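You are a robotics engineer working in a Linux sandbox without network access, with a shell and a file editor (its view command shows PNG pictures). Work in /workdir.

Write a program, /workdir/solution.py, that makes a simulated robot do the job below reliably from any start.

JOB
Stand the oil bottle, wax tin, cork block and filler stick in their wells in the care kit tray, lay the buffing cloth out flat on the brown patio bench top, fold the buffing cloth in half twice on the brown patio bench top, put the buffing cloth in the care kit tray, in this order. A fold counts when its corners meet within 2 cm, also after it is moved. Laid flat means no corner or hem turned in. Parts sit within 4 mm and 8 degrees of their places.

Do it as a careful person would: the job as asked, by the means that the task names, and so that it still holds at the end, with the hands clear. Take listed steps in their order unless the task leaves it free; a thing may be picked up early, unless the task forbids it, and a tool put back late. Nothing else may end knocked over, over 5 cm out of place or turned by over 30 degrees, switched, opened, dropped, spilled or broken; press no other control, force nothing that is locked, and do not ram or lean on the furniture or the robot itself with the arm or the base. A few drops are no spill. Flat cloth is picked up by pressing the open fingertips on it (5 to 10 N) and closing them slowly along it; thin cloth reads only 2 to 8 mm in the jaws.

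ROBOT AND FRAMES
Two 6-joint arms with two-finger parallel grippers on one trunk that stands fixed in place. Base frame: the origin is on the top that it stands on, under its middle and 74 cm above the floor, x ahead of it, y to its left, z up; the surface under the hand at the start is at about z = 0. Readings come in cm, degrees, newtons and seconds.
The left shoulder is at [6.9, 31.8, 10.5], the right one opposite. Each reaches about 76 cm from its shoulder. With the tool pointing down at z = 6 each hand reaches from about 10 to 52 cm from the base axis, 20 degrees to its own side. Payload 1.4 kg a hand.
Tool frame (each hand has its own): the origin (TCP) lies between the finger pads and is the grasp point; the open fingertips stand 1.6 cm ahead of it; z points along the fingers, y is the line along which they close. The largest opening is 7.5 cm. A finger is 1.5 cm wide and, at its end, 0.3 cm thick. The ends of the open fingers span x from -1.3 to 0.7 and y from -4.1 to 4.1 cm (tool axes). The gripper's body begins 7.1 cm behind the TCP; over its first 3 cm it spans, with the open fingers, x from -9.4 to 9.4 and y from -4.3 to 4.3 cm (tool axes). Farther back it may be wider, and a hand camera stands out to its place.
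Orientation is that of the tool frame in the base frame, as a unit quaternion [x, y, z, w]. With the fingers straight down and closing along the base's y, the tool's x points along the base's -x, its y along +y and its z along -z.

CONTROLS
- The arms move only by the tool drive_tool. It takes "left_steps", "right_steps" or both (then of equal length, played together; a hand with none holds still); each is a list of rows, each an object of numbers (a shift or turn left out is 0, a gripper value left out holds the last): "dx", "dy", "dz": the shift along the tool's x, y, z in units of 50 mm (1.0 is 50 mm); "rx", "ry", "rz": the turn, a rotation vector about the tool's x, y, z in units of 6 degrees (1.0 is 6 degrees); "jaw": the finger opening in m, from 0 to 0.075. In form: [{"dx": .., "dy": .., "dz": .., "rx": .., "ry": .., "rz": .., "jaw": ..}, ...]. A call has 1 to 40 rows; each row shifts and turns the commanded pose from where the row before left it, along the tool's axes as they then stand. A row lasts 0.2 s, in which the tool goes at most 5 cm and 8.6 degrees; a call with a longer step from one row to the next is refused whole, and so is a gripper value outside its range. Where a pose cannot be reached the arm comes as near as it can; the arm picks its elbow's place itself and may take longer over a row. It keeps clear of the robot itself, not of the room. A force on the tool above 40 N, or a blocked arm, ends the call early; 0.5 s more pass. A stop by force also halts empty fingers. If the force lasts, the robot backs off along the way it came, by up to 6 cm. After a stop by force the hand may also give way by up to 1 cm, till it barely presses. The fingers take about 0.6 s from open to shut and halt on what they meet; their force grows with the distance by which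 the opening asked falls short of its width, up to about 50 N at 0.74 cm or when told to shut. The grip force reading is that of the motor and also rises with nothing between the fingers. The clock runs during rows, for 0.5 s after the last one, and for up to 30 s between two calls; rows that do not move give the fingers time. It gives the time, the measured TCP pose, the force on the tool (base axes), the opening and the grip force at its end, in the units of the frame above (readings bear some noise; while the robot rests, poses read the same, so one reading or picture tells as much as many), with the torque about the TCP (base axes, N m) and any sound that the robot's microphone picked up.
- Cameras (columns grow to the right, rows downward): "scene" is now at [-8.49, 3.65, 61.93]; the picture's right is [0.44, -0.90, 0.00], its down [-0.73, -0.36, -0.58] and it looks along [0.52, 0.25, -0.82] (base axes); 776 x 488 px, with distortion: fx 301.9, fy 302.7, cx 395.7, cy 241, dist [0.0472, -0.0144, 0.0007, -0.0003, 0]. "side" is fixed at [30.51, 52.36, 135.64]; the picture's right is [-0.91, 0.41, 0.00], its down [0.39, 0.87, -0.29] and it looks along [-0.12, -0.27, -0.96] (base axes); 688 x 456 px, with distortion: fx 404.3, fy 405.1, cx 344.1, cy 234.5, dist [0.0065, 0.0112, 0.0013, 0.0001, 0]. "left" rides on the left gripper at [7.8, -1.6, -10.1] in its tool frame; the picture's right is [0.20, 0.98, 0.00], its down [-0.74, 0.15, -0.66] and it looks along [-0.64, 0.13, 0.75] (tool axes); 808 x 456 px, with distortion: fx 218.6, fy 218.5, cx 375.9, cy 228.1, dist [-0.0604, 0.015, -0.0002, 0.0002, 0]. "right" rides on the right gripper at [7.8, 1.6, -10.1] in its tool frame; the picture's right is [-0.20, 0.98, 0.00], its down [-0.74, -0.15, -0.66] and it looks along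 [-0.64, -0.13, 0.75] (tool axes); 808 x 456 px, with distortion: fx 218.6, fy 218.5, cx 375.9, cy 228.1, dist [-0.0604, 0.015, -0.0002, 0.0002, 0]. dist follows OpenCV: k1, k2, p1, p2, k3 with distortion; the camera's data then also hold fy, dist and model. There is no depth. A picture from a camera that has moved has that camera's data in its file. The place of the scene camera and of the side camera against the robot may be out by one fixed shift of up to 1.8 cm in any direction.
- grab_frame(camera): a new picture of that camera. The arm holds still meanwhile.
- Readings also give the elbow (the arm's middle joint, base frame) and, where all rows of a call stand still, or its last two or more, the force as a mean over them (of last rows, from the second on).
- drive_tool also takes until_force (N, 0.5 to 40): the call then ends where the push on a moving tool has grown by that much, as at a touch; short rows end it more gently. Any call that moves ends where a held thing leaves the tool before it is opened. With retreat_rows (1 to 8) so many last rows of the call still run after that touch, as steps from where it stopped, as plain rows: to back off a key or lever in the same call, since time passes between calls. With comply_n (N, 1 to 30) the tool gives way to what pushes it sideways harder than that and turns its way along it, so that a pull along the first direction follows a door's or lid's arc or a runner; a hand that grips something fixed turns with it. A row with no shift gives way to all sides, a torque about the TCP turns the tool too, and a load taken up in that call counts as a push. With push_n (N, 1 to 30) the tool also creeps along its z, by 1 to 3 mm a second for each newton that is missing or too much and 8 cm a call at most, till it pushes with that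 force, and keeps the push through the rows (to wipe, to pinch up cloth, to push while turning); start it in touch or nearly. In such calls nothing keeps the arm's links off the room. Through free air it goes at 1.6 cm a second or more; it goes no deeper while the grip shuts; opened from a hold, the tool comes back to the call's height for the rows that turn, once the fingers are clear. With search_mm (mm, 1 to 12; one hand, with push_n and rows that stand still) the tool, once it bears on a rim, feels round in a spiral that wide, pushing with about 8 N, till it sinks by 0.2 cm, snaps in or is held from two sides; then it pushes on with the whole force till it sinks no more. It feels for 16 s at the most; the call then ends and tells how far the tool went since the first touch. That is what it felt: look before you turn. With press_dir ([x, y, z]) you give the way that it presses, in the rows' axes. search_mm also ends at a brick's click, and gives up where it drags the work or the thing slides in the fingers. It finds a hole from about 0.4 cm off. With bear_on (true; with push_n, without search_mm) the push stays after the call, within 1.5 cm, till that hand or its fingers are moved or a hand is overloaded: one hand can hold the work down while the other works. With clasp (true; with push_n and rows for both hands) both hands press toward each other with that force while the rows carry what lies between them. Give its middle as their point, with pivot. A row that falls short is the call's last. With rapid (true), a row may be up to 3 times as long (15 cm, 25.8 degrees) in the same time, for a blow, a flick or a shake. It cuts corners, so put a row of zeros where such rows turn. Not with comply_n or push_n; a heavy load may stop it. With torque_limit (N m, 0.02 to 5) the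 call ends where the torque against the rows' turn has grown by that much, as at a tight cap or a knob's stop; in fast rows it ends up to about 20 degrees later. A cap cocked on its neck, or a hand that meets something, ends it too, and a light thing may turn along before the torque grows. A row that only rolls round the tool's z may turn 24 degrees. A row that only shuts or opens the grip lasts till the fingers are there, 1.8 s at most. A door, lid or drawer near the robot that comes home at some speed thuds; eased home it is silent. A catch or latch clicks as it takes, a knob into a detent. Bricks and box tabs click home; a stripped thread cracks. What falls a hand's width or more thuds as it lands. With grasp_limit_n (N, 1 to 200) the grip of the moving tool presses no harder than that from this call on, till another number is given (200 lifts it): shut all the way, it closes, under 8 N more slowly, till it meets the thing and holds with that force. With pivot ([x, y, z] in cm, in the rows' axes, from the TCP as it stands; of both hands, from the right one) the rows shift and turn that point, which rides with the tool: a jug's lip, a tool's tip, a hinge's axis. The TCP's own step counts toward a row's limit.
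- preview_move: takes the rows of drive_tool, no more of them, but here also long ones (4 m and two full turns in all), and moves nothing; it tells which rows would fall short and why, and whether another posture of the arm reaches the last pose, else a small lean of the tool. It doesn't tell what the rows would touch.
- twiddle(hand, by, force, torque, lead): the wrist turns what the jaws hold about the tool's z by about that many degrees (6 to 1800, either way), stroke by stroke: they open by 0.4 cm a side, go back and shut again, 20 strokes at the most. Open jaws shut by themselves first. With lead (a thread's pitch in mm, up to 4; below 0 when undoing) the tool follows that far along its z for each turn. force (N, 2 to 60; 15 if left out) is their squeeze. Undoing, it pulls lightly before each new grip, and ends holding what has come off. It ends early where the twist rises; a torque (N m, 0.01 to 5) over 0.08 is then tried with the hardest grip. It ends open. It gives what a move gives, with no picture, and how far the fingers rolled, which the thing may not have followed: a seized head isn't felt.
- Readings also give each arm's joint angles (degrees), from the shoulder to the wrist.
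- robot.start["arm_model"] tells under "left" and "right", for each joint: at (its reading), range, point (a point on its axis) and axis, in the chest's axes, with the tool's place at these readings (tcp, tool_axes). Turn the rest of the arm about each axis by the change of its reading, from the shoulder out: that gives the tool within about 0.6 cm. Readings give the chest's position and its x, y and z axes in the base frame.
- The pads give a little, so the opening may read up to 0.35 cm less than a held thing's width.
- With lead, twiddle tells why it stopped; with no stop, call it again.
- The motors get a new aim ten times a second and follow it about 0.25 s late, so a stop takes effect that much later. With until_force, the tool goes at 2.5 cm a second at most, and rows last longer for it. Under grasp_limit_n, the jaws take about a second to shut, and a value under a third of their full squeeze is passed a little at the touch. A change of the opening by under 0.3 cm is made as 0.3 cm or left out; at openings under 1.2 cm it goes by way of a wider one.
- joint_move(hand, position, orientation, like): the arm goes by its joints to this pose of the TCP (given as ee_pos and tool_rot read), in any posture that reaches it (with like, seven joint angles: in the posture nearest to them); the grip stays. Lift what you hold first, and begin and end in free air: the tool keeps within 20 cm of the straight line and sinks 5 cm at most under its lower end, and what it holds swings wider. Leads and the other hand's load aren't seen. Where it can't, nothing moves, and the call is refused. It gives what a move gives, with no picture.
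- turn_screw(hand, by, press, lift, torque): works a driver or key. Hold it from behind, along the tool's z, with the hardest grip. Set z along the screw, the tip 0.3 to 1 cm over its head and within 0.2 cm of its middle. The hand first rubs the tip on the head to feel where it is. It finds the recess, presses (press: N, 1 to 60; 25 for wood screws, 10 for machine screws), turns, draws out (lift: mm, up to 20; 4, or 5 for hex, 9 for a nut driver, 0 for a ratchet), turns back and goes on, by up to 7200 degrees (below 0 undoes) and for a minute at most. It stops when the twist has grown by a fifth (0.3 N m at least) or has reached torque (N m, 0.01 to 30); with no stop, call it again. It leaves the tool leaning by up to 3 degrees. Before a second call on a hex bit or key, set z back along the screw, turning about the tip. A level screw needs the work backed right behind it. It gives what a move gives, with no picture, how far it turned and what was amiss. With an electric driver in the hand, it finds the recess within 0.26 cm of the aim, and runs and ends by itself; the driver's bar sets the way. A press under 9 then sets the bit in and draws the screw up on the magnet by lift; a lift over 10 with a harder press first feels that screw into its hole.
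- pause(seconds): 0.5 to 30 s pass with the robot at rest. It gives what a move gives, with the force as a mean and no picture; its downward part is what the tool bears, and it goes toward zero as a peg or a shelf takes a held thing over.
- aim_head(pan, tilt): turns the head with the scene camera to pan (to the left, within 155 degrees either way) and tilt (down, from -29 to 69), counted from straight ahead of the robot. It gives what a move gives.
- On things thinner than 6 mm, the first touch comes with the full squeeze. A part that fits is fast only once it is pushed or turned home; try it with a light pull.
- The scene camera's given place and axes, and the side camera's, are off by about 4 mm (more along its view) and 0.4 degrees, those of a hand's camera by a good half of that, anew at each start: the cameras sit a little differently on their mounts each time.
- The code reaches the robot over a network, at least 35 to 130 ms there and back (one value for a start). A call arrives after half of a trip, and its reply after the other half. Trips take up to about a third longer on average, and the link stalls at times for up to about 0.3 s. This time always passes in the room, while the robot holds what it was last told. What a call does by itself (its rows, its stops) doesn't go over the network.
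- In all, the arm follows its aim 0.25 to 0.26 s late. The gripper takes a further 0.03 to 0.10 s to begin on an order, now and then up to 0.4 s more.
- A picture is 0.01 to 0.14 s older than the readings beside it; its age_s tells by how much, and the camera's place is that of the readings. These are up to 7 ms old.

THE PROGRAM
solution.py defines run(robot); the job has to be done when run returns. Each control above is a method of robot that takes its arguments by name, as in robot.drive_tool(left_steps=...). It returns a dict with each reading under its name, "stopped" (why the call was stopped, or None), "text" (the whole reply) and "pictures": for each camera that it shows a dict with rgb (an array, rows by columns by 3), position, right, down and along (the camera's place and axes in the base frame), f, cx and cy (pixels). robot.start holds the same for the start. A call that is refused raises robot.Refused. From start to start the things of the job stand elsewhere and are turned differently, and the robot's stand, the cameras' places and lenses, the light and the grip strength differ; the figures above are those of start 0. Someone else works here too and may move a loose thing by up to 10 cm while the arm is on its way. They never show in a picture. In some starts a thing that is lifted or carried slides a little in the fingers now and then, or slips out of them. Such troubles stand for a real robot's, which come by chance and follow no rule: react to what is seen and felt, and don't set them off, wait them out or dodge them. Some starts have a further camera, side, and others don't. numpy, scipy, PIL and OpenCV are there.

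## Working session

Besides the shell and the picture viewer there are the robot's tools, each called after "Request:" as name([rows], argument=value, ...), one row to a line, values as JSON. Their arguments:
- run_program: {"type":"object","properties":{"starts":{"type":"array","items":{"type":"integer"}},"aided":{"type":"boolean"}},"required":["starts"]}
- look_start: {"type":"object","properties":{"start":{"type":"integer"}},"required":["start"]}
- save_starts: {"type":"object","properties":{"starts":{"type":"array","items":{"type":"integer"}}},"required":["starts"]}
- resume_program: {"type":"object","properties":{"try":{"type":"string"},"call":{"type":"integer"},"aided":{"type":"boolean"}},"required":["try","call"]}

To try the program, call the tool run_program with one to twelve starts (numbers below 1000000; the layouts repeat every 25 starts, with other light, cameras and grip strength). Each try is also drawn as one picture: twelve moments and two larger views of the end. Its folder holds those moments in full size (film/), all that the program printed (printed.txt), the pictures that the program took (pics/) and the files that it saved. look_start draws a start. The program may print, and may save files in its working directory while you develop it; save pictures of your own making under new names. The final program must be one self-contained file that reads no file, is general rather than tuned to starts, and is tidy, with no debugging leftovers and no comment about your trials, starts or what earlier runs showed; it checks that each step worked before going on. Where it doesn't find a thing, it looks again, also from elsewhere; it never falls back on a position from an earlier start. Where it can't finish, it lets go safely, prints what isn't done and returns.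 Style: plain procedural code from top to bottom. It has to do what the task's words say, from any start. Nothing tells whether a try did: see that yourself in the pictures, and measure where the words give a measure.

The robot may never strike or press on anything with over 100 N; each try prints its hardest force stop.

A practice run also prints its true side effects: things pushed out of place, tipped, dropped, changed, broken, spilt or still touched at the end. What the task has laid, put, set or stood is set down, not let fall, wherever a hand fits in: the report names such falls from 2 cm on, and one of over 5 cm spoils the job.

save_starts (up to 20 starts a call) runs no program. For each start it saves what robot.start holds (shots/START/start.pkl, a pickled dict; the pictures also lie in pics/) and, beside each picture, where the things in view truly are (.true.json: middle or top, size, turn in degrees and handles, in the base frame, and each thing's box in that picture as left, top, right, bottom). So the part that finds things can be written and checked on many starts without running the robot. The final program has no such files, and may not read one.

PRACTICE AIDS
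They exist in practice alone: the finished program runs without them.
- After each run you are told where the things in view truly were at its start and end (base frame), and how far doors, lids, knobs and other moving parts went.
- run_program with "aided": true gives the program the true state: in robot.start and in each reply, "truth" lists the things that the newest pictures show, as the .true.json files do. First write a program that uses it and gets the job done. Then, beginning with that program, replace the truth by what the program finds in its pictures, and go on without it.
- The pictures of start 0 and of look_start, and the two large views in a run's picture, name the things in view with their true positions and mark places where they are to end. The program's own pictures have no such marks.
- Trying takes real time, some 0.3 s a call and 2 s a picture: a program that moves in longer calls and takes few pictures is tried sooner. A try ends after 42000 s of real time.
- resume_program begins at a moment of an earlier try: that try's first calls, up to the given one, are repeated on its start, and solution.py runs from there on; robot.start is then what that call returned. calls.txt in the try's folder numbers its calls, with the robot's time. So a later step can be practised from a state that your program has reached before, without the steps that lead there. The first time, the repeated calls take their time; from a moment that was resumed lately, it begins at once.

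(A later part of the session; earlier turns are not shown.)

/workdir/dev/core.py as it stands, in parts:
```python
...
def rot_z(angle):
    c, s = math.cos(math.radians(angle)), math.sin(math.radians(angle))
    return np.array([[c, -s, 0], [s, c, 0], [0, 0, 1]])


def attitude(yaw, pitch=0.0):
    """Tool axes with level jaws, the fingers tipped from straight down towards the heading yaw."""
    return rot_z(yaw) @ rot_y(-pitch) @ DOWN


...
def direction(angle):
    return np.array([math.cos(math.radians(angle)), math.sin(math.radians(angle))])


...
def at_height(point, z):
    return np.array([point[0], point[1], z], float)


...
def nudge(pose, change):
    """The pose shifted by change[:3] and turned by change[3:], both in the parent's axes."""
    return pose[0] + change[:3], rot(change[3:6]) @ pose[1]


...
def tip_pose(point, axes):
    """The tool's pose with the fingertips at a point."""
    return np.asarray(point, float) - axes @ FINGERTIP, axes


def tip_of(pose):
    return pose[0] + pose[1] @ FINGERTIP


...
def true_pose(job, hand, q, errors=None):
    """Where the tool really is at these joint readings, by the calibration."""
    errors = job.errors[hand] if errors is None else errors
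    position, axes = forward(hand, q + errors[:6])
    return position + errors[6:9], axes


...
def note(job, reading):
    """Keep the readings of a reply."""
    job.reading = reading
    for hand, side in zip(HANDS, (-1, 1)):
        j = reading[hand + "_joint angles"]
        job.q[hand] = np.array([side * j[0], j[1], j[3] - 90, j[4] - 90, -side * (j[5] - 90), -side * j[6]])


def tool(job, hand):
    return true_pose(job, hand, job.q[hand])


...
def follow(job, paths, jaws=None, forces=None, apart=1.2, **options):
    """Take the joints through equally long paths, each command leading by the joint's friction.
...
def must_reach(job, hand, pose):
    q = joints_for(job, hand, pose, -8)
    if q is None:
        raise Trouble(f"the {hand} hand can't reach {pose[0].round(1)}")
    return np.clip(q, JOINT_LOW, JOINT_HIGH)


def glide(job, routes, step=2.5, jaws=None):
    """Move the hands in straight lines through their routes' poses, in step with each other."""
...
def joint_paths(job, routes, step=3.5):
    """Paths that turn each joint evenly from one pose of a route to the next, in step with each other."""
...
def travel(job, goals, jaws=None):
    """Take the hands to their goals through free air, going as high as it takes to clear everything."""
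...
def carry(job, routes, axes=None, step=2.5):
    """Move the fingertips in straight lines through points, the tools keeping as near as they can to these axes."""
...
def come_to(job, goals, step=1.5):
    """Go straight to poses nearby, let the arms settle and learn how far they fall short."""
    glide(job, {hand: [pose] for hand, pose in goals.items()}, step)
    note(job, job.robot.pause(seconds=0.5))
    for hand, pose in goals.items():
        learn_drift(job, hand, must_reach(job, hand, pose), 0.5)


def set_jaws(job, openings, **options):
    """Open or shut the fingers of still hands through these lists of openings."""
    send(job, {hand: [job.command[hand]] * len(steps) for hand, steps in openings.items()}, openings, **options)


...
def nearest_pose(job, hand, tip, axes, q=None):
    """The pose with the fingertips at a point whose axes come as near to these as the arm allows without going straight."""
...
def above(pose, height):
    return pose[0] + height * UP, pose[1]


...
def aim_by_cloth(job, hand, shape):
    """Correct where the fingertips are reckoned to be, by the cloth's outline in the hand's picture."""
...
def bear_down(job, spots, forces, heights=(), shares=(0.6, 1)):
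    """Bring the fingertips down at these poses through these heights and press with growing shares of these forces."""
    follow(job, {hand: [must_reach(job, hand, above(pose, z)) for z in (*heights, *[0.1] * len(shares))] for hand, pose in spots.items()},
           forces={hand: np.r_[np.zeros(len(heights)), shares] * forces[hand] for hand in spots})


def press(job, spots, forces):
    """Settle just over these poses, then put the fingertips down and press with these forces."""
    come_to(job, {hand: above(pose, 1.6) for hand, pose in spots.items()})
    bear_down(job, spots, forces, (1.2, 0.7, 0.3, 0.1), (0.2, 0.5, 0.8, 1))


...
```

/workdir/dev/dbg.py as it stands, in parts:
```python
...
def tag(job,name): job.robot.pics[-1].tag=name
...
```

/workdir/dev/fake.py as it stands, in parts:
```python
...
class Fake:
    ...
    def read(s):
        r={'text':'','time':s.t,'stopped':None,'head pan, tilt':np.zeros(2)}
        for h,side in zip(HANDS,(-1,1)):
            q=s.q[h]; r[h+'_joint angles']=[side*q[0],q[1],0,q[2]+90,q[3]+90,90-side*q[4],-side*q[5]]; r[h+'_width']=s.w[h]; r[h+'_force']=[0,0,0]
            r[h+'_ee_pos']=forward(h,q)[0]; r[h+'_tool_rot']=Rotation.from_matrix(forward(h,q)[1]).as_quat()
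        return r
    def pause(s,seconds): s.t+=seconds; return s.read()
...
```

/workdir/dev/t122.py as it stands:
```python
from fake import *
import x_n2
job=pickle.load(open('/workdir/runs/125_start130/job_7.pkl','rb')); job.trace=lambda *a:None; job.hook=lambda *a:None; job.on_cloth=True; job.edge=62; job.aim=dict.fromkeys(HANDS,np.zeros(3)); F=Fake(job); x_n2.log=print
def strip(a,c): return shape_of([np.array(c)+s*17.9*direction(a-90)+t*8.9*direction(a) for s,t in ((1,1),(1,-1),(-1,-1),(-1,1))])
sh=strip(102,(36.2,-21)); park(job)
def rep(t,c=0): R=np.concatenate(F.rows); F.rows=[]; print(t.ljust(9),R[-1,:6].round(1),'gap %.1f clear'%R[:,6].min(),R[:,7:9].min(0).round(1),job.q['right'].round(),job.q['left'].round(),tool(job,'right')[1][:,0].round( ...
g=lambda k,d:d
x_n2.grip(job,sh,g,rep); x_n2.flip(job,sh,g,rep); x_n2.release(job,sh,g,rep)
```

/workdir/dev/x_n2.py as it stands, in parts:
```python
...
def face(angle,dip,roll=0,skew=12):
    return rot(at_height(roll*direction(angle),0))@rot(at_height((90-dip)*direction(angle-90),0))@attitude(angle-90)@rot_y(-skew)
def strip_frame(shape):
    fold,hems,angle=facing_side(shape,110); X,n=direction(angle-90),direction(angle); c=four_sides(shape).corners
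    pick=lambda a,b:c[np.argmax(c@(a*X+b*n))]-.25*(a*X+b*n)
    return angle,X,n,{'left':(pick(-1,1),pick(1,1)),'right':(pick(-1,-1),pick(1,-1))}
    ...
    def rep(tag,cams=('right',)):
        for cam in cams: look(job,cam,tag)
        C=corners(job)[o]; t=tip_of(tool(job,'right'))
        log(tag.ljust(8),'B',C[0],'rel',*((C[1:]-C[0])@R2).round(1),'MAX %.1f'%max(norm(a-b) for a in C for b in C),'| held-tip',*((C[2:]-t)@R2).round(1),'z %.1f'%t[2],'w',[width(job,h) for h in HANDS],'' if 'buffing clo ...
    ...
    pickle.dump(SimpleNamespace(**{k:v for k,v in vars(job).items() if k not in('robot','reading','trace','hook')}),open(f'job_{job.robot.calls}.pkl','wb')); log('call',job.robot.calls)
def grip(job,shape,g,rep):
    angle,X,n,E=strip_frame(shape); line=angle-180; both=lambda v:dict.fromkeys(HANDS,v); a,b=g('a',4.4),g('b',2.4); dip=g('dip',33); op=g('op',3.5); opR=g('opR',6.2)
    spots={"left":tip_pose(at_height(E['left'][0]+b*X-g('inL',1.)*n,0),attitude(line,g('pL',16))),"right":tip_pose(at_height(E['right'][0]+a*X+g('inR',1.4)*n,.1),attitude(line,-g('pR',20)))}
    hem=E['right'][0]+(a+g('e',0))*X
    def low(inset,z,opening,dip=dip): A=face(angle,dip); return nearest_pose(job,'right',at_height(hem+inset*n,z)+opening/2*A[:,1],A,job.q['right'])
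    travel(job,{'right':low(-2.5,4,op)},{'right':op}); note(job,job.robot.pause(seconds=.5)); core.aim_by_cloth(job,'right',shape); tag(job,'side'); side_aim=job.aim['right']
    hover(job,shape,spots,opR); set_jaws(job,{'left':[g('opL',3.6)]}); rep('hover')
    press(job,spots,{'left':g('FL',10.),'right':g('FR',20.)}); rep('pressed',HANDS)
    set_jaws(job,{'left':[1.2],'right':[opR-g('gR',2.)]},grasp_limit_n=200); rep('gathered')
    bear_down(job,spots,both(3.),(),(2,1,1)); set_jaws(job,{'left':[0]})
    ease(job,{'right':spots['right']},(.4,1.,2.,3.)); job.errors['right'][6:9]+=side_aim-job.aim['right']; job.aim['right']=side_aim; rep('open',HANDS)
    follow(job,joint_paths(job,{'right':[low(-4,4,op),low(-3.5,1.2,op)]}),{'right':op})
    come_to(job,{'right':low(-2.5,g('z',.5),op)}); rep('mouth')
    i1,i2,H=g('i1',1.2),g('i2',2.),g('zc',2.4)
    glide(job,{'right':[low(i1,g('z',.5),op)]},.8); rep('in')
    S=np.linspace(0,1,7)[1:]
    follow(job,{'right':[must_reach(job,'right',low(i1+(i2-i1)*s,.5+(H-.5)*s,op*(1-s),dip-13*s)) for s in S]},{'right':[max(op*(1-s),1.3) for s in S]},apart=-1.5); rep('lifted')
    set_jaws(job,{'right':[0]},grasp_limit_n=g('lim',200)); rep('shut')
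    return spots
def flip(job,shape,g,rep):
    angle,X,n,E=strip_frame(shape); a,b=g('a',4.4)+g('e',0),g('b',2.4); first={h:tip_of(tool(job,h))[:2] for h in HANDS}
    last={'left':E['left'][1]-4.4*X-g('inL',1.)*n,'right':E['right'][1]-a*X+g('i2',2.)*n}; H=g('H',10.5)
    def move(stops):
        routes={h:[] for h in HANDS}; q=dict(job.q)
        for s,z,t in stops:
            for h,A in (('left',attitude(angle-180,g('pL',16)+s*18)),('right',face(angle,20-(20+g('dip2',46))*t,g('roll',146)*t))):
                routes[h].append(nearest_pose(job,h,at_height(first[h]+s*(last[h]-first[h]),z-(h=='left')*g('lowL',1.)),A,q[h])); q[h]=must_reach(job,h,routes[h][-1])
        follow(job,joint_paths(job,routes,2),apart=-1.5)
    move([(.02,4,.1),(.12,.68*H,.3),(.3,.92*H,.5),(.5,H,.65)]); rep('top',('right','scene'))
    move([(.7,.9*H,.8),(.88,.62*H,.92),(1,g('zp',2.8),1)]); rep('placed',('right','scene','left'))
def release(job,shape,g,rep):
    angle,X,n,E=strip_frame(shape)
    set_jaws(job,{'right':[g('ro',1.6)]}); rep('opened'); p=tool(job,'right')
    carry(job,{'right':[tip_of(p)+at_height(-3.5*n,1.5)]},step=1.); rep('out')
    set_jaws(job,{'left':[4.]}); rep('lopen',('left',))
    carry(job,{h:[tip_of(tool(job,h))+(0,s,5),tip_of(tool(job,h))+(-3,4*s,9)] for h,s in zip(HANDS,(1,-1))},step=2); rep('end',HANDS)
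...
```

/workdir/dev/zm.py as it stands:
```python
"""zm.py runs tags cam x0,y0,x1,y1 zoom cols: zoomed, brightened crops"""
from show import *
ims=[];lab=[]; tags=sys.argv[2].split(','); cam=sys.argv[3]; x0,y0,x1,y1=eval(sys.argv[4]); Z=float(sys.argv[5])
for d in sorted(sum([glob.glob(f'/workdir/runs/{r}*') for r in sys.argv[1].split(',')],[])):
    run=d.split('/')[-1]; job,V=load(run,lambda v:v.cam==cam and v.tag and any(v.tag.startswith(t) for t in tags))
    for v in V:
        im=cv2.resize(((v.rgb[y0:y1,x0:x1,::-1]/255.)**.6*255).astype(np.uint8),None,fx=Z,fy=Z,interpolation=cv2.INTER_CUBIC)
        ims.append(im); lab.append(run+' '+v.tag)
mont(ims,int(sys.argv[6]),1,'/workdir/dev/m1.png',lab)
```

```bash
cd /workdir/dev; python3 - <<'E'
s=open('x_n2.py').read()
a=s.index("        routes={h:[] for h in HANDS}; q=dict(job.q)"); b=s.index("    move([(.02,4,.1)")
s=s[:a]+'''        routes={h:[] for h in HANDS}
        for s,z,t in stops:
            tips={h:at_height(first[h]+s*(last[h]-first[h]),z-(h=='left')*g('lowL',1.)) for h in HANDS}
            routes['left'].append(nearest_pose(job,'left',tips['left'],attitude(angle-180,g('pL',16)+s*18),job.q['left']))
            routes['right'].append(wrist_pose(job,'right',tips['right'],w0+t*(np.array([-5,g('q4',36),-114])-w0)+(0,g('bulge',20)*4*t*(1-t),0)))
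        follow(job,joint_paths(job,routes,2),apart=-1.5)
'''+s[b:]
s=s.replace("H=g('H',10.5)\n","H=g('H',10.5); w0=job.q['right'][3:].copy()\n")
s=s.replace("def strip_frame",'''def wrist_pose(job,hand,tip,wrist):
    return true_pose(job,hand,np.r_[least_squares(lambda arm:tip_of(true_pose(job,hand,np.r_[arm,wrist]))-tip,job.q[hand][:3]).x,wrist])
def strip_frame''')
s=s.replace("carry(job,{'right':[tip_of(p)+at_height(-3.5*n,1.5)]},step=1.)","follow(job,joint_paths(job,{'right':[wrist_pose(job,'right',tip_of(p)+at_height(-3.5*n,1.5),job.q['right'][3:])]},1.))")
open('x_n2.py','w').write(s)
s=open('t122.py').read()
s=s.replace("tool(job,'right')[1][:,0].round(2))","(tool(job,'right')[1]@x_n2.face(102,0).T@-at_height(direction(12),0)@rot_z(12)).round(2))").replace("(36.2,-21)","(37.5,-21)")
open('t122.py','w').write(s)
E
python3 t122.py | tail -8
```

```text
lifted    [ 20.9 -16.   -1.   25.9 -30.3   2.4] gap 8.0 clear [3.3 1.5] [-39.  33.  25.  -9.  50.  60.] [-73.  44. -21. -39.  -2.  -2.] [-1.    0.06  0.  ]
shut      [ 20.9 -16.   -1.   25.9 -30.3   2.4] gap 8.4 clear [3.3 1.5] [-39.  33.  25.  -9.  50.  60.] [-73.  44. -21. -39.  -2.  -2.] [-1.    0.06  0.  ]
top       [ 34.9 -13.4   9.5  38.8 -27.5  10.5] gap 8.4 clear [ 3.3 -1.1] [-29.  34.  11.  -6.  59. -53.] [-55.  44. -43. -26. -10. -18.] [0.13 0.17 0.98]
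placed    [ 48.9 -10.8   1.8  51.8 -24.7   2.8] gap 11.5 clear [1.5 3.4] [ -12.   53.  -30.   -5.   36. -114.] [-40.  57. -46. -41. -21. -30.] [0.77 0.35 0.54]
opened    [ 48.9 -10.8   1.8  51.8 -24.7   2.8] gap 11.5 clear [1.5 3.4] [ -12.   53.  -30.   -5.   36. -114.] [-40.  57. -46. -41. -21. -30.] [0.77 0.35 0.54]
out       [ 48.9 -10.8   1.8  52.5 -28.2   4.3] gap 11.5 clear [1.5 3.4] [ -16.   51.  -30.   -5.   36. -114.] [-40.  57. -46. -41. -21. -30.] [0.77 0.3  0.56]
lopen     [ 48.9 -10.8   1.8  52.5 -28.2   4.3] gap 14.8 clear [1.5 4.9] [ -16.   51.  -30.   -5.   36. -114.] [-40.  57. -46. -41. -21. -30.] [0.77 0.3  0.56]
end       [ 45.9  -6.8  10.8  49.5 -32.2  13.3] gap 14.8 clear [0.6 4.9] [ -23.   31.  -17.   -9.   38. -111.] [-38.  43. -42. -31. -21. -32.] [0.67 0.28 0.69]
```

```bash
cd /workdir/dev; sed -i "s/skew=12/skew=16/; s/g('q4',36)/g('q4',42)/; s/move(\[(.02,4,.1),(.12,.68\*H,.3),(.3,.92\*H,.5)/move([(.02,4.5,.05),(.12,.74*H,.25),(.3,.96*H,.5)/; s/g('bulge',20)/g('bulge',12)/" x_n2.py; python3 t122.py; cp x_n2.py ../solution.py; echo "run='125_start130',call=7" > queue.txt
```

```text
hover     [ 21.1 -16.7   4.   26.  -30.9   4.1] gap 4.7 clear [4. 3.] [-29.   1.  35. -24.  16. -51.] [-73.  43. -30. -31.  -2.  -2.] [0.01 0.81 0.59]
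  press {'left': 10.0, 'right': 20.0} (array([-0.7,  2.4, -3.4]), [0, 0, 0]) (array([-0. , -3.2, -3.2]), [0, 0, 0])
pressed   [ 20.3 -14.3  -3.4  26.  -34.1  -3.1] gap 4.8 clear [1.  0.6] [-29.   9.  42. -43.   7. -51.] [-73.  47. -19. -37.  -2.  -2.] [0.   0.9  0.44]
gathered  [ 20.3 -14.3  -3.4  26.  -34.1  -3.1] gap 5.9 clear [1.  0.6] [-29.   9.  42. -43.   7. -51.] [-73.  47. -19. -37.  -2.  -2.] [0.   0.9  0.44]
open      [ 20.9 -16.   -1.   26.  -30.9   3.1] gap 3.5 clear [1.  0.6] [-29.   2.  36. -27.  16. -51.] [-73.  44. -21. -39.  -2.  -2.] [0.01 0.81 0.59]
mouth     [ 20.9 -16.   -1.   26.6 -33.7   2. ] gap 3.3 clear [3.3 1.6] [-42.  30.  22. -11.  45.  60.] [-73.  44. -21. -39.  -2.  -2.] [-1.    0.01  0.  ]
in        [ 20.9 -16.   -1.   25.9 -30.1   2. ] gap 8.2 clear [3.3 1.6] [-37.  24.  30. -17.  48.  55.] [-73.  44. -21. -39.  -2.  -2.] [-1.    0.01  0.  ]
lifted    [ 20.9 -16.   -1.   25.9 -30.3   2.4] gap 8.2 clear [3.3 1.2] [-40.  34.  26.  -9.  52.  62.] [-73.  44. -21. -39.  -2.  -2.] [-1.    0.04  0.01]
shut      [ 20.9 -16.   -1.   25.9 -30.3   2.4] gap 8.6 clear [3.3 1.2] [-40.  34.  26.  -9.  52.  62.] [-73.  44. -21. -39.  -2.  -2.] [-1.    0.04  0.01]
top       [ 34.9 -13.4   9.5  38.8 -27.5  10.5] gap 8.6 clear [3.3 1.2] [-28.  33.   9.  -6.  56. -52.] [-55.  44. -43. -26. -10. -18.] [0.08 0.17 0.98]
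placed    [ 48.9 -10.8   1.8  51.8 -24.7   2.8] gap 11.6 clear [1.5 2. ] [ -13.   54.  -28.   -5.   42. -114.] [-40.  57. -46. -41. -21. -30.] [0.77 0.18 0.61]
opened    [ 48.9 -10.8   1.8  51.8 -24.7   2.8] gap 11.6 clear [1.5 2. ] [ -13.   54.  -28.   -5.   42. -114.] [-40.  57. -46. -41. -21. -30.] [0.77 0.18 0.61]
out       [ 48.9 -10.8   1.8  52.5 -28.2   4.3] gap 11.6 clear [1.5 2. ] [ -18.   52.  -29.   -5.   42. -114.] [-40.  57. -46. -41. -21. -30.] [0.76 0.14 0.63]
lopen     [ 48.9 -10.8   1.8  52.5 -28.2   4.3] gap 14.9 clear [1.5 3.5] [ -18.   52.  -29.   -5.   42. -114.] [-40.  57. -46. -41. -21. -30.] [0.76 0.14 0.63]
end       [ 45.9  -6.8  10.8  49.5 -32.2  13.3] gap 14.9 clear [0.6 3.5] [ -25.   32.  -14.   -9.   45. -111.] [-38.  43. -42. -31. -21. -32.] [0.63 0.11 0.77]
```

Request:
resume_program(try="163_start130", call=357, aided=true)

```text
start 130: the program ran to its end; ended at 769 s after 58 calls; force stops 0; side effects: none; picture: runs/168_start130/film.png
truly, at the start (base frame, cm): worktop oil bottle middle [50.2, 34.7, 5.2], turned 119.0 degrees; wax tin middle [39.8, -10.5, 1.9], turned -20.0 degrees; cork block middle [54.2, 0.0, 1.9], turned 137.0 degrees; filler stick middle [59.3, 22.9, 3.4], turned 0.0 degrees; buffing cloth middle [9.4, 66.1, 2.1], its own corners [[22.5, 68.5, 0.4], [10.2, 70.7, 0.1], [-3.1, 69.0, 0.1], [5.3, 56.1, 0.1]], 20% lying open; brown patio bench top top [27.0, -15.0, 0.0], turned -90.0 degrees; care kit tray top [28.6, 17.0, 0.6], turned -90.0 degrees; care kit tray middle [32.5, 17.0, 1.8], turned 90.0 degrees
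truly, at the end (base frame, cm): worktop oil bottle middle [44.7, 8.1, 5.8], turned 55.0 degrees; wax tin middle [44.5, 14.8, 2.5], turned -19.0 degrees; cork block middle [44.6, 21.9, 2.5], turned -90.0 degrees; filler stick middle [44.7, 26.8, 4.0], turned -13.0 degrees; buffing cloth middle [45.4, -18.0, 0.7], its own corners [[59.1, -22.1, 3.0], [54.7, -25.0, 0.3], [55.4, -25.1, 0.1], [34.2, -16.2, 0.1]], 26% lying open; brown patio bench top top [27.0, -15.0, 0.0], turned -90.0 degrees; care kit tray top [28.6, 17.0, 0.6], turned -90.0 degrees; care kit carton middle [4.5, -61.0, 5.5], turned 96.0 degrees; care kit tray middle [32.5, 17.0, 1.8], turned 90.0 degrees
```

```bash
cd /workdir/dev; cat ../runs/168*/log.txt | cut -c1-230; python3 zm.py 168 pressed,gathered,open,mouth,in,lifted,shut,top,placed,out,end right 220,50,500,290 1.6 4
```

```text
VARIANT run='125_start130',call=7
@0 fold call 1 t 678 open 0.52 cover 0.54 sides [36.2 18.1 36.3 17.9] gaps [0.3 0.3 0.7 0.5] pairs [ 0.4  0.7 34.7 35.  35.3 35.6] w [0.0, 0.0]
   C [[23.8, -35.0, 0.3], [55.7, -20.5, 0.3], [56.4, -20.6, 0.2], [24.1, -34.9, 0.1]]
  press {'left': 5.0, 'right': 5.0} (array([-0.2, -0.2,  0.3]), [3.0, -4.7, 12.2]) (array([-0.1, -0.3, -0.3]), [-0.1, -0.5, 3.9])
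@1 fold call 9 t 704 open 0.51 cover 0.54 sides [36.1 18.1 36.4 17.8] gaps [0.2 0.3 0.6 0.5] pairs [ 0.4  0.8 34.7 35.  35.3 35.6] w [0.0, 0.0]
   C [[22.3, -32.3, 0.3], [56.5, -24.9, 0.3], [57.2, -25.2, 0.2], [22.6, -32.3, 0.1]]
angle 102.50901766208555 [ 36.26 -11.73] [ 40.15 -29.23]
aim right [ 0.89 -1.24  0.  ] [ 0.13  0.18 -0.22  0.09] 68 0.2
aim left [-0.5   0.78  0.  ] [-0.2   0.29 -0.1  -0.3 ] 43 0.2
aim right [ 1.75 -0.63  0.  ] [ 0.   -0.02 -0.1  -0.38] 45 0.2
hover    B [ 57.2 -25.2   0.2] rel [-0.6  0.4  0.1] [-35.6   0.6   0.1] [-35.3   0.6  -0.1] MAX 35.6 | held-tip [-5.5 -1.2 -3.6] [-5.2 -1.3 -3.8] z 3.9 w [3.64, 6.19] 
  press {'left': 10.0, 'right': 20.0} (array([ 0.1, -0.3,  0.7]), [-0.5, 0.4, 13.6]) (array([-0.1, -0.2, -0.1]), [2.2, 2.0, 24.3])
pressed  B [ 57.2 -25.2   0.2] rel [-0.6  0.4  0.1] [-35.6   0.6  -0.1] [-35.3   0.6  -0.2] MAX 35.6 | held-tip [-4.4 -0.8  0.1] [-4.1 -0.9  0. ] z -0.0 w [3.64, 6.17] 
gathered B [ 55.9 -25.4   0.3] rel [-0.6  0.3  0.1] [-33.6   0.5  -0.2] [-33.3   0.5  -0.3] MAX 33.6 | held-tip [-3.4 -1.   0.1] [-3.1 -0.9  0. ] z -0.0 w [1.14, 4.04] 
open     B [ 55.5 -25.    0.2] rel [-0.6  0.3  0.2] [-34.5   0.4   0. ] [-34.7   0.9  -0.1] MAX 34.7 | held-tip [-3.9 -0.4 -2.9] [-4.1  0.2 -3. ] z 3.1 w [0.34, 4.3] 
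mouth    B [ 55.5 -25.    0.2] rel [-0.6  0.3  0.2] [-34.5   0.4   0. ] [-34.7   0.9  -0.1] MAX 34.7 | held-tip [-4.7  2.2 -1.8] [-4.9  2.7 -1.9] z 2.0 w [0.34, 3.51] 
in       B [ 55.5 -25.    0.2] rel [-0.6  0.3  0.2] [-34.6   0.6   0. ] [-34.7   1.   -0.1] MAX 34.7 | held-tip [-5.1 -1.1 -1.8] [-5.2 -0.7 -1.9] z 2.0 w [0.34, 3.51] 
lifted   B [ 55.5 -25.    0.2] rel [-0.6  0.3  0.2] [-34.4   0.5   0. ] [-34.4   1.1  -0.1] MAX 34.4 | held-tip [-5.  -1.4 -2.2] [-4.9 -0.8 -2.3] z 2.4 w [0.34, 1.3] 
shut     B [ 55.5 -25.    0.3] rel [-0.6  0.3  0.1] [-33.8   0.2  -0.2] [-34.2   1.1  -0.2] MAX 34.2 | held-tip [-4.3 -1.7 -2.3] [-4.7 -0.8 -2.3] z 2.4 w [0.34, 0.2] 
top      B [ 55.4 -25.1   0.2] rel [-0.6  0.3  0.2] [-18.9   0.9  12.8] [-28.9  12.3  -0.1] MAX 31.4 | held-tip [-3.2 -0.8  2.3] [-13.3  10.6 -10.6] z 10.7 w [0.23, 0.21] 
placed   B [ 55.4 -25.1   0.2] rel [-0.7  0.2  0.1] [-2.9  3.6  7.5] [-18.5  13.3  -0.1] MAX 22.8 | held-tip [-0.9  2.1  4.3] [-16.5  11.9  -3.3] z 3.4 w [0.24, 0.2] 
opened   B [ 55.4 -25.1   0.1] rel [-0.6  0.2  0.2] [-2.   2.2  5.2] [-18.5  13.3   0. ] MAX 22.8 | held-tip [-0.   0.7  2. ] [-16.5  11.9  -3.2] z 3.3 w [0.24, 1.6] 
out      B [ 55.4 -25.1   0.1] rel [-0.6  0.2  0.2] [-3.   0.8  2.5] [-18.5  13.3   0. ] MAX 22.8 | held-tip [-0.9  2.8 -1.8] [-16.3  15.3  -4.3] z 4.4 w [0.24, 1.6] 
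lopen    B [ 55.4 -25.1   0.1] rel [-0.7  0.2  0.2] [3.9 2.3 3.2] [-18.7  13.3   0. ] MAX 25.3 | held-tip [ 5.9  4.4 -1.2] [-16.7  15.4  -4.4] z 4.5 w [4.04, 1.6] 
end      B [ 55.4 -25.1   0.1] rel [-0.7  0.2  0.2] [4.3 2.1 2.9] [-18.8  13.3   0. ] MAX 25.8 | held-tip [ 10.    7.6 -10.1] [-13.   18.8 -13. ] z 13.1 w [4.04, 1.6] 
@2 fold call 58 t 769 open 0.26 cover 0.27 sides [10.8 18.  21.5 22.3] gaps [0.3 3.4 0.1 0.1] pairs [ 0.7  5.6  5.9 22.3 23.  25.8] w [4.04, 1.6]
   C [[59.1, -22.1, 3.0], [54.7, -25.0, 0.3], [55.4, -25.1, 0.1], [34.2, -16.2, 0.1]]
```

View /workdir/dev/m1.png

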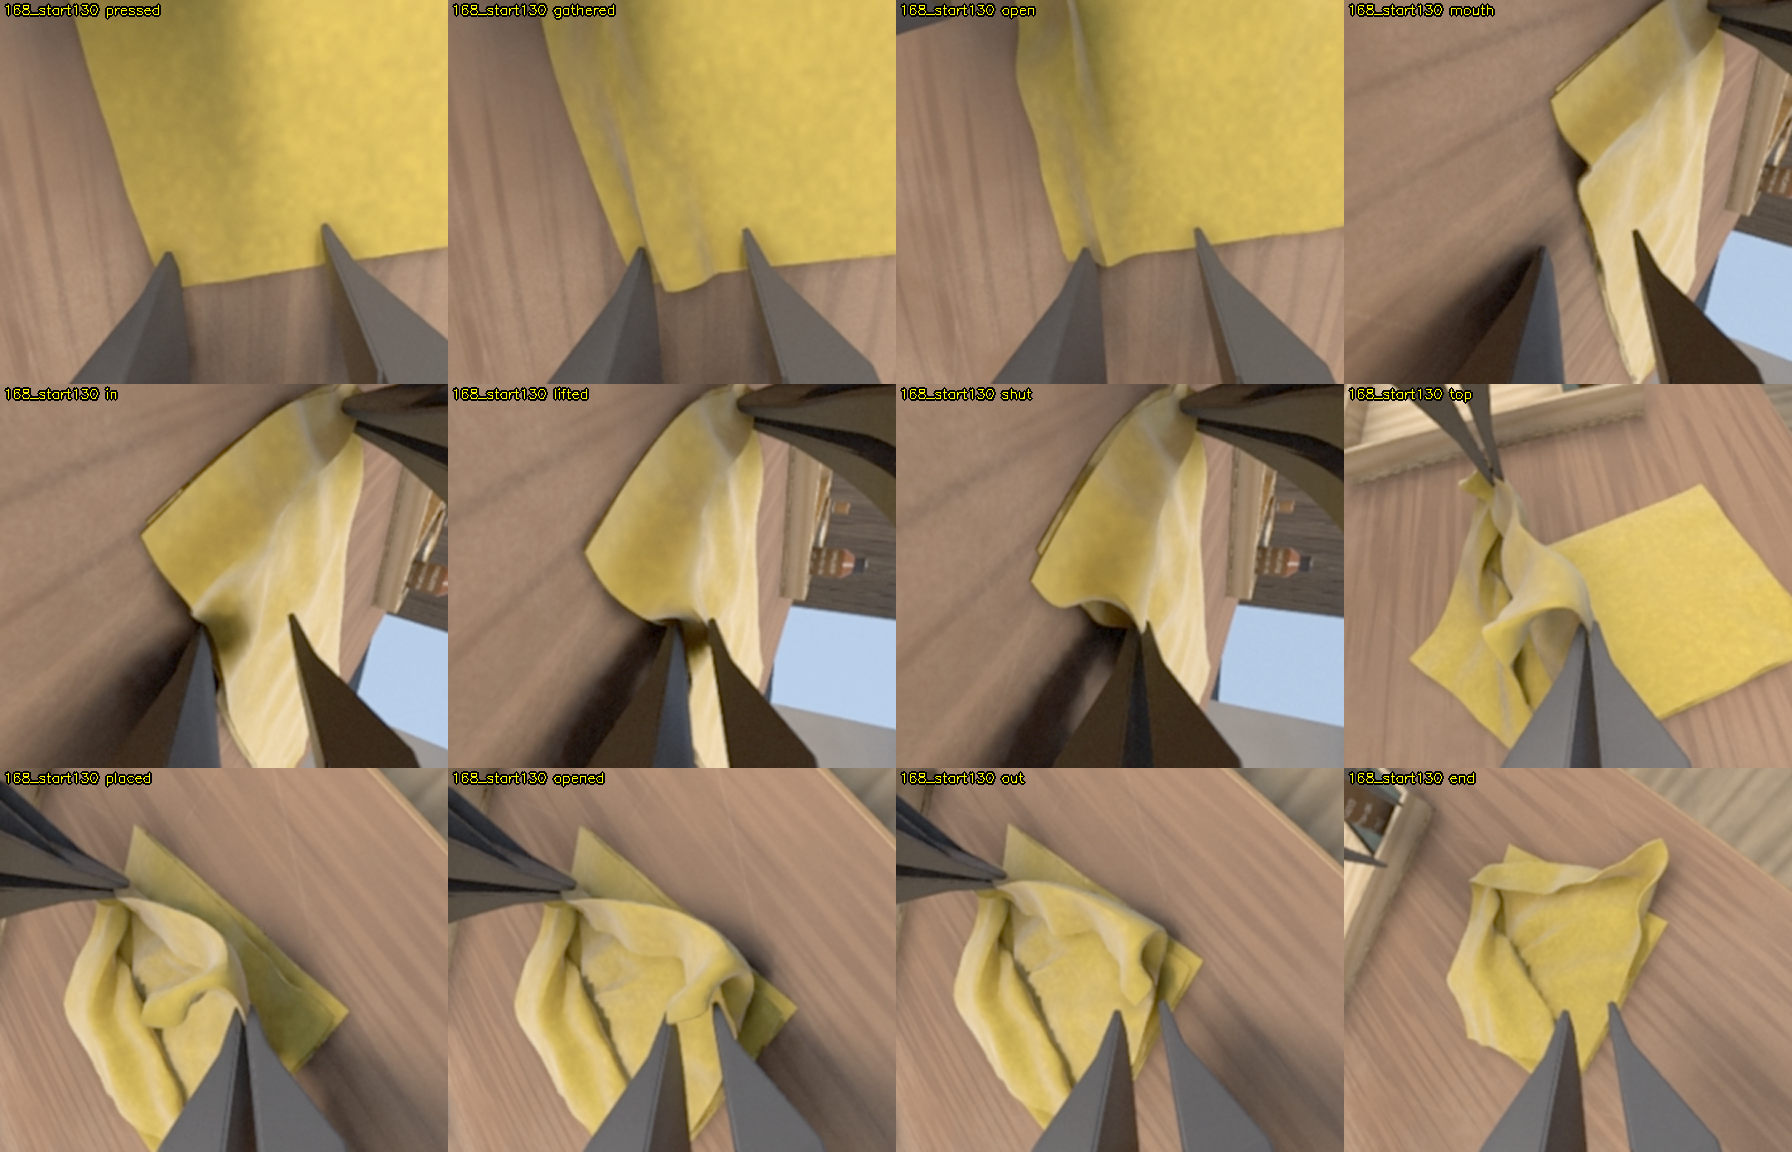

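```bash
cd /workdir/dev; python3 - <<'E'
s=open('x_n2.py').read()
a=s.index("def grip"); b=s.index("def flip")
s=s[:a]+'''def grip(job,shape,g,rep):
    angle,X,n,E=strip_frame(shape); line=angle-180; a,b=g('a',3.9),g('b',1.6); dip=g('dip',33); op=g('op',3.5); opA=g('opA',6.)
    arch={"left":tip_pose(at_height(E['right'][0]+a*X+g('d',4.)*n,0),attitude(line,g('pA',38)))}
    hem=E['right'][0]+(a+g('e',-.3))*X
    def low(inset,z,opening,dip=dip,back=0): A=face(angle,dip); return nearest_pose(job,'right',at_height(hem+inset*n-back*X,z)+opening/2*A[:,1],A,job.q['right'])
    travel(job,{'right':low(-2.5,4,op),'left':above(arch['left'],3)},{'right':op,'left':opA}); note(job,job.robot.pause(seconds=.5))
    for h in HANDS: core.aim_by_cloth(job,h,shape); tag(job,'side')
    come_to(job,{'right':low(-2.5,g('z',.5),op)})
    press(job,arch,{'left':g('FA',18.)}); rep('pressed',HANDS)
    set_jaws(job,{'left':[opA-g('gA',2.)]},grasp_limit_n=200); rep('gathered',HANDS)
    i1,i2,H=g('i1',1.4),g('i2',2.),g('zc',2.4)
    glide(job,{'right':[low(i1,g('z',.5),op)]},.8); rep('in')
    follow(job,{'left':[must_reach(job,'left',nudge(arch['left'],(*y*n,z,0,0,0))) for y,z in ((0,.1),(0,.4),(0,1),(.5,2),(2,3),(4,4))]},apart=-3); rep('free')
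    S=np.linspace(0,1,7)[1:]
    follow(job,{'right':[must_reach(job,'right',low(i1+(i2-i1)*s,.5+(H-.5)*s,op*(1-s),dip-10*s,g('back',1.)*s)) for s in S]},{'right':[max(op*(1-s),1.3) for s in S]},apart=-1.5); rep('lifted')
    set_jaws(job,{'right':[0]},grasp_limit_n=g('lim',200)); rep('shut')
    spots={"left":tip_pose(at_height(E['left'][0]+b*X-g('inL',1.)*n,0),attitude(line,g('pL',16)))}
    follow(job,joint_paths(job,{'left':[above(spots['left'],3.5)]}),{'left':g('opL',4.4)},apart=-1.5)
    press(job,spots,{'left':g('FL',12.)}); rep('lpress',HANDS)
    set_jaws(job,{'left':[1.2]},grasp_limit_n=200); bear_down(job,spots,{'left':3.},(),(2,1,1)); set_jaws(job,{'left':[0]}); rep('lshut',HANDS)
'''+s[b:]
s=s.replace("a,b=g('a',4.4)+g('e',0),g('b',2.4)","a=g('a',3.9)+g('e',-.3)-g('back',1.)").replace("E['left'][1]-4.4*X","E['left'][1]-3.6*X")
s=s.replace("glide(job,{'right':[low(i1,g('z',.5),op)]},.8)","follow(job,joint_paths(job,{'right':[low(i,g('z',.5),op) for i in (-.5,i1)]},.8),apart=-3)")
open('x_n2.py','w').write(s)
E
sed -i 's/(37.5,-21)/(37.6,-20)/; s/strip(102/strip(98/' t122.py; python3 t122.py
```

```text
  press {'left': 18.0} (array([ -3. ,   9.7, -10.6]), [0, 0, 0])
pressed   [ 21.7 -16.9 -10.6  25.2 -32.1   2. ] gap 3.6 clear [-6.6  1.6] [-43.  25.  29. -15.  47.  57.] [-71.  55. -18. -51.  -6.  -5.] [-1.    0.06  0.  ]
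gathered  [ 21.7 -16.9 -10.6  25.2 -32.1   2. ] gap 8.3 clear [-6.6  1.6] [-43.  25.  29. -15.  47.  57.] [-71.  55. -18. -51.  -6.  -5.] [-1.    0.06  0.  ]
in        [ 21.7 -16.9 -10.6  24.6 -28.3   2. ] gap 4.7 clear [-6.5  1.1] [-37.  19.  38. -23.  51.  50.] [-71.  55. -18. -51.  -6.  -5.] [-1.    0.06 -0.  ]
free      [ 24.1 -22.6   4.   24.6 -28.3   2. ] gap 0.2 clear [-6.5  1.1] [-37.  19.  38. -23.  51.  50.] [-70.  36. -12. -63.  -8.  -6.] [-1.    0.06 -0.  ]
lifted    [ 24.1 -22.6   4.   23.7 -28.8   2.4] gap 4.6 clear [6.1 1.1] [-42.  30.  34. -12.  52.  63.] [-70.  36. -12. -63.  -8.  -6.] [-1.    0.06 -0.  ]
shut      [ 24.1 -22.6   4.   23.7 -28.8   2.4] gap 5.2 clear [6.1 1.1] [-42.  30.  34. -12.  52.  63.] [-70.  36. -12. -63.  -8.  -6.] [-1.    0.06 -0.  ]
  press {'left': 12.0} (array([-0.9,  3. , -3.8]), [0, 0, 0])
lpress    [ 19.7 -11.6  -3.8  23.7 -28.8   2.4] gap 5.2 clear [0.6 1.1] [-42.  30.  34. -12.  52.  63.] [-73.  42. -10. -41.  -2.  -6.] [-1.    0.06 -0.  ]
lshut     [ 20.4 -13.9  -0.9  23.7 -28.8   2.4] gap 10.3 clear [0.6 1.1] [-42.  30.  34. -12.  52.  63.] [-73.  39. -12. -42.  -3.  -6.] [-1.    0.06 -0.  ]
top       [ 35.4 -12.1   9.5  38.6 -26.7  10.5] gap 10.3 clear [3.3 1. ] [-27.  32.  10.  -8.  56. -52.] [-54.  42. -40. -26. -12. -23.] [0.06 0.19 0.98]
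placed    [ 50.4 -10.4   1.8  53.5 -24.6   2.8] gap 11.9 clear [1.2 2. ] [ -13.   57.  -33.   -5.   42. -114.] [-38.  58. -46. -42. -23. -34.] [0.75 0.2  0.64]
opened    [ 50.4 -10.4   1.8  53.5 -24.6   2.8] gap 11.9 clear [1.2 2. ] [ -13.   57.  -33.   -5.   42. -114.] [-38.  58. -46. -42. -23. -34.] [0.75 0.2  0.64]
out       [ 50.4 -10.4   1.8  54.  -28.1   4.3] gap 11.9 clear [1.2 2. ] [ -17.   54.  -33.   -5.   42. -114.] [-38.  58. -46. -42. -23. -34.] [0.74 0.16 0.66]
lopen     [ 50.4 -10.4   1.8  54.  -28.1   4.3] gap 15.3 clear [1.2 3.5] [ -17.   54.  -33.   -5.   42. -114.] [-38.  58. -46. -42. -23. -34.] [0.74 0.16 0.66]
end       [ 47.4  -6.4  10.8  51.  -32.1  13.3] gap 15.3 clear [0.3 3.5] [ -24.   35.  -19.   -9.   45. -111.] [-37.  44. -42. -32. -24. -36.] [0.61 0.14 0.78]
```

```bash
cd /workdir/dev; cp x_n2.py ../solution.py; echo "run='125_start130',call=7,FA=10" > queue.txt
```

```text
(no output)
```

Request:
resume_program(try="163_start130", call=357, aided=true)

```text
start 130: the program ran to its end; ended at 772 s after 61 calls; force stops 0; side effects: none; picture: runs/169_start130/film.png
truly, at the start (base frame, cm): worktop oil bottle middle [50.2, 34.7, 5.2], turned 119.0 degrees; wax tin middle [39.8, -10.5, 1.9], turned -20.0 degrees; cork block middle [54.2, 0.0, 1.9], turned 137.0 degrees; filler stick middle [59.3, 22.9, 3.4], turned 0.0 degrees; buffing cloth middle [9.4, 66.1, 2.1], its own corners [[22.5, 68.5, 0.4], [10.2, 70.7, 0.1], [-3.1, 69.0, 0.1], [5.3, 56.1, 0.1]], 20% lying open; brown patio bench top top [27.0, -15.0, 0.0], turned -90.0 degrees; care kit tray top [28.6, 17.0, 0.6], turned -90.0 degrees; care kit tray middle [32.5, 17.0, 1.8], turned 90.0 degrees
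truly, at the end (base frame, cm): worktop oil bottle middle [44.7, 8.1, 5.8], turned 55.0 degrees; wax tin middle [44.5, 14.8, 2.5], turned -19.0 degrees; cork block middle [44.6, 21.9, 2.5], turned -90.0 degrees; filler stick middle [44.7, 26.8, 4.0], turned -13.0 degrees; buffing cloth middle [43.6, -17.7, 0.7], its own corners [[36.2, -15.4, 1.8], [54.6, -25.0, 0.3], [55.4, -25.2, 0.3], [33.5, -17.1, 1.0]], 27% lying open; brown patio bench top top [27.0, -15.0, 0.0], turned -90.0 degrees; care kit tray top [28.6, 17.0, 0.6], turned -90.0 degrees; care kit carton middle [4.5, -61.0, 5.5], turned 96.0 degrees
```

```bash
cd /workdir/dev; tail -n +7 ../runs/169*/log.txt | cut -c1-230; python3 zm.py 169 pressed,gathered,in,free,lifted,shut,lpress,lshut,top,placed,out,end right 220,50,500,290 1.5 4
```

```text
angle 102.8221119264612 [ 36.17 -11.68] [ 40.15 -29.18]
aim left [-0.15  0.1   0.  ] [-0.03  0.05  0.01  0.15] 14 0.2
aim right [ 0.82 -1.02  0.  ] [ 0.08  0.09 -0.06 -0.02] 56 0.2
  press {'left': 10} (array([-0. , -0.9,  0.8]), [0.4, -1.7, 15.6])
pressed  B [ 57.2 -24.8   0.2] rel [-0.6  0.4  0.1] [-35.6  -0.6   0.1] [-35.2  -0.7  -0.1] MAX 35.6 | held-tip [-3.7  0.9 -1.7] [-3.3  0.8 -1.9] z 2.0 w [6.04, 3.49] 
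gathered B [ 56.4 -25.2   0.2] rel [-0.6  0.4  0.1] [-35.1  -0.1   0.3] [-34.6  -0.1  -0.1] MAX 35.1 | held-tip [-4.1  1.2 -1.5] [-3.5  1.2 -1.9] z 2.0 w [4.05, 3.49] 
in       B [ 56.4 -25.2   0.2] rel [-0.6  0.4  0.1] [-35.   -0.    0.6] [-33.2   0.3   1. ] MAX 35.0 | held-tip [-3.7 -2.6 -1.2] [-1.9 -2.3 -0.8] z 2.0 w [4.04, 3.49] 
free     B [ 56.4 -25.2   0.3] rel [-0.6  0.4  0.1] [-35.7   3.5  -0.2] [-34.2   1.7   0.4] MAX 35.9 | held-tip [-4.5  0.9 -1.9] [-3.  -0.8 -1.3] z 2.0 w [4.04, 3.49] 
lifted   B [ 56.4 -25.2   0.3] rel [-0.6  0.4  0.1] [-35.6   3.6  -0.2] [-34.9   1.8   0.4] MAX 35.8 | held-tip [-3.5  1.4 -2.2] [-2.8 -0.4 -1.6] z 2.3 w [4.04, 1.3] 
shut     B [ 56.4 -25.2   0.3] rel [-0.6  0.4  0.1] [-35.4   3.4  -0.2] [-34.9   1.7   0. ] MAX 35.6 | held-tip [-3.3  1.3 -2.3] [-2.8 -0.5 -2.1] z 2.4 w [4.04, 0.0] 
  press {'left': 12.0} (array([-0. ,  0.2,  0.5]), [2.7, -2.5, 19.6])
lpress   B [ 56.4 -25.2   0.3] rel [-0.8  0.3  0.1] [-36.    2.8   0. ] [-34.8   0.3  -0.1] MAX 36.1 | held-tip [-3.9  0.6 -2.1] [-2.7 -1.8 -2.2] z 2.4 w [4.42, 0.0] 
lshut    B [ 55.3 -24.8   0.3] rel [-0.8  0.3  0.1] [-35.9   1.6  -0.1] [-35.    0.4  -0.2] MAX 36.0 | held-tip [-4.9  0.2 -2.2] [-4.  -1.1 -2.3] z 2.4 w [0.2, 0.0] 
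top      B [ 55.3 -24.8   0.3] rel [-0.8  0.3  0.1] [-28.3  10.9  -0.1] [-30.5   9.5  -0.2] MAX 32.0 | held-tip [-12.7   9.5 -10.5] [-15.    8.1 -10.6] z 10.7 w [0.18, 0.0] 
placed   B [ 55.4 -25.2   0.2] rel [-0.7  0.4  0.1] [-16.4  13.8   1.6] [-19.4  12.8   0.8] MAX 23.3 | held-tip [-16.1  12.1  -1.7] [-19.1  11.1  -2.5] z 3.5 w [0.2, 0.0] 
opened   B [ 55.4 -25.2   0.2] rel [-0.7  0.4  0.1] [-16.4  13.8   1.6] [-19.3  12.8   0.8] MAX 23.2 | held-tip [-16.1  12.1  -1.6] [-19.   11.1  -2.4] z 3.4 w [0.2, 1.6] 
out      B [ 55.4 -25.2   0.2] rel [-0.7  0.4  0.1] [-16.4  13.8   1.6] [-19.3  12.8   0.8] MAX 23.2 | held-tip [-15.9  15.6  -2.9] [-18.8  14.7  -3.7] z 4.7 w [0.2, 1.6] 
lopen    B [ 55.4 -25.2   0.3] rel [-0.7  0.4  0. ] [-16.5  13.8   1.5] [-19.6  12.8   0.7] MAX 23.4 | held-tip [-16.1  15.8  -3. ] [-19.1  14.7  -3.8] z 4.8 w [3.99, 1.6] 
end      B [ 55.4 -25.2   0.3] rel [-0.7  0.4  0. ] [-16.5  13.8   1.5] [-19.6  12.8   0.7] MAX 23.4 | held-tip [-12.3  19.1 -11.7] [-15.3  18.1 -12.5] z 13.5 w [3.99, 1.6] 
@2 fold call 61 t 772 open 0.27 cover 0.27 sides [17.2 18.1 18.3 18. ] gaps [0.3 0.7 0.4 0.4] pairs [ 0.8  3.3 20.8 21.6 22.5 23.4] w [3.99, 1.6]
   C [[36.2, -15.4, 1.8], [54.6, -25.0, 0.3], [55.4, -25.2, 0.3], [33.5, -17.1, 1.0]]
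```

View /workdir/dev/m1.png

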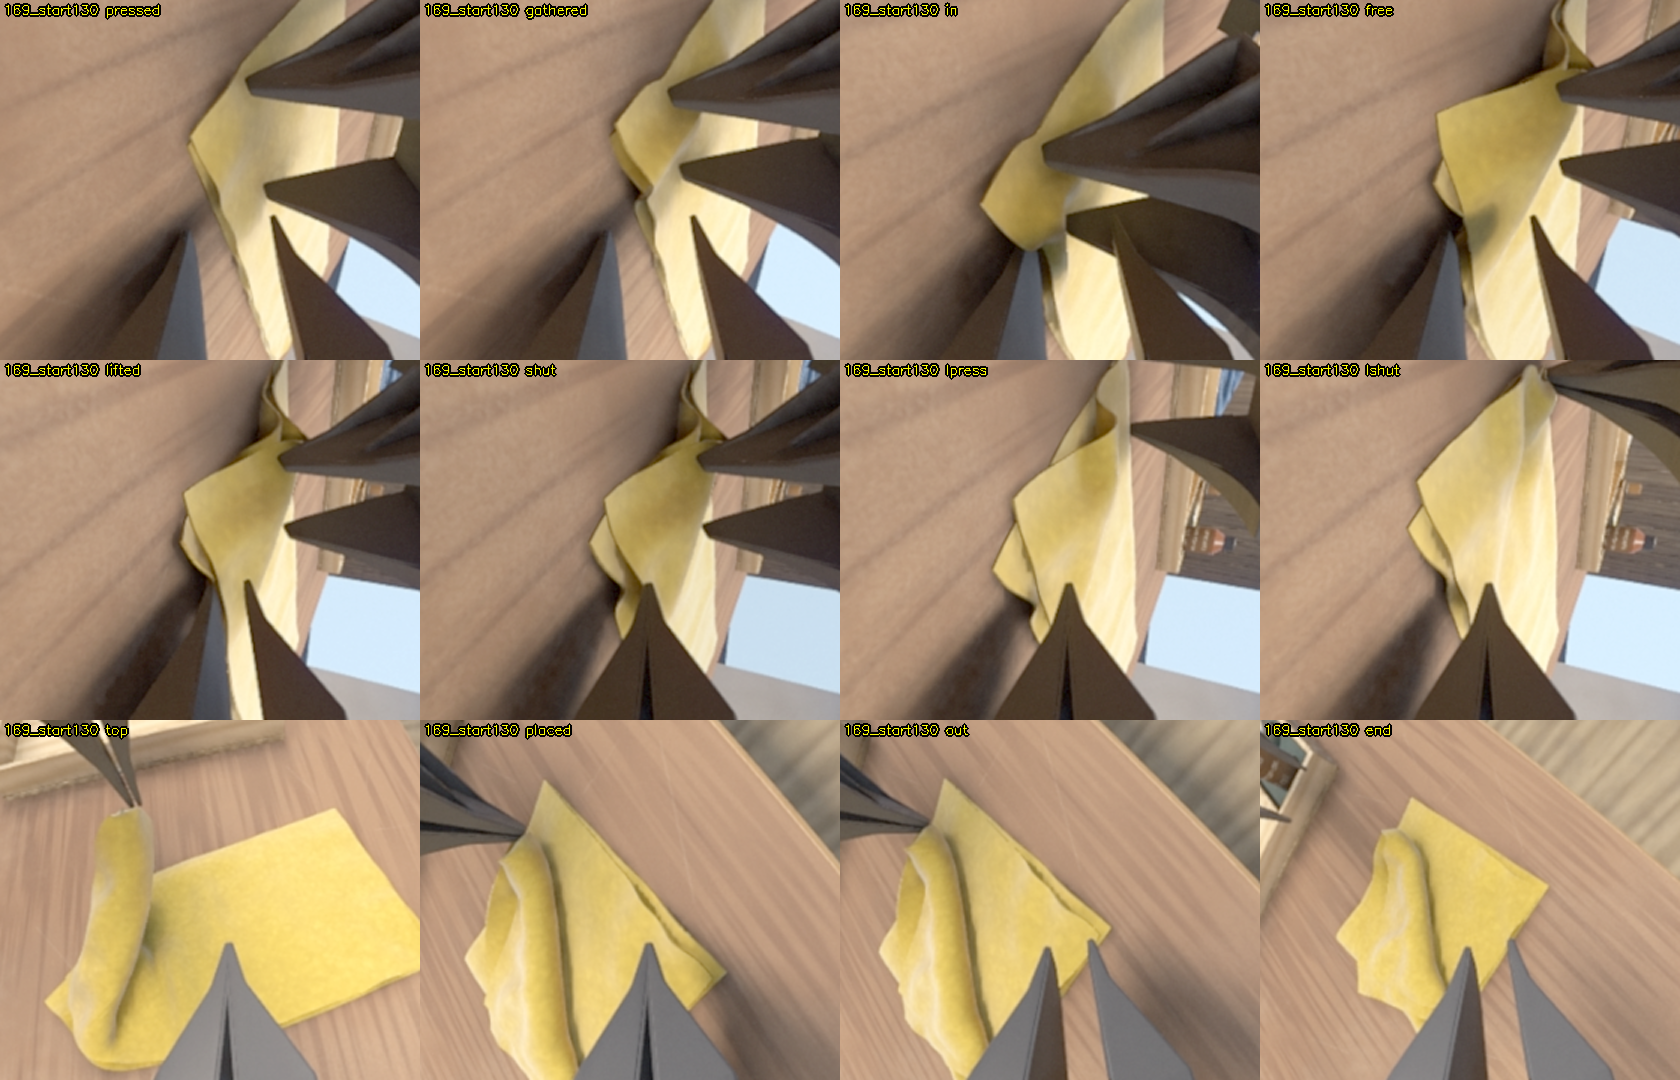

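```bash
cd /workdir/dev; python3 zm.py 169 pressed,gathered,in,free right 310,110,430,240 3.8 4; cp m1.png m2.png; python3 zm.py 169 pressed,gathered,lpress,lshut left 290,130,470,260 2.6 4
```

```text
(no output)
```

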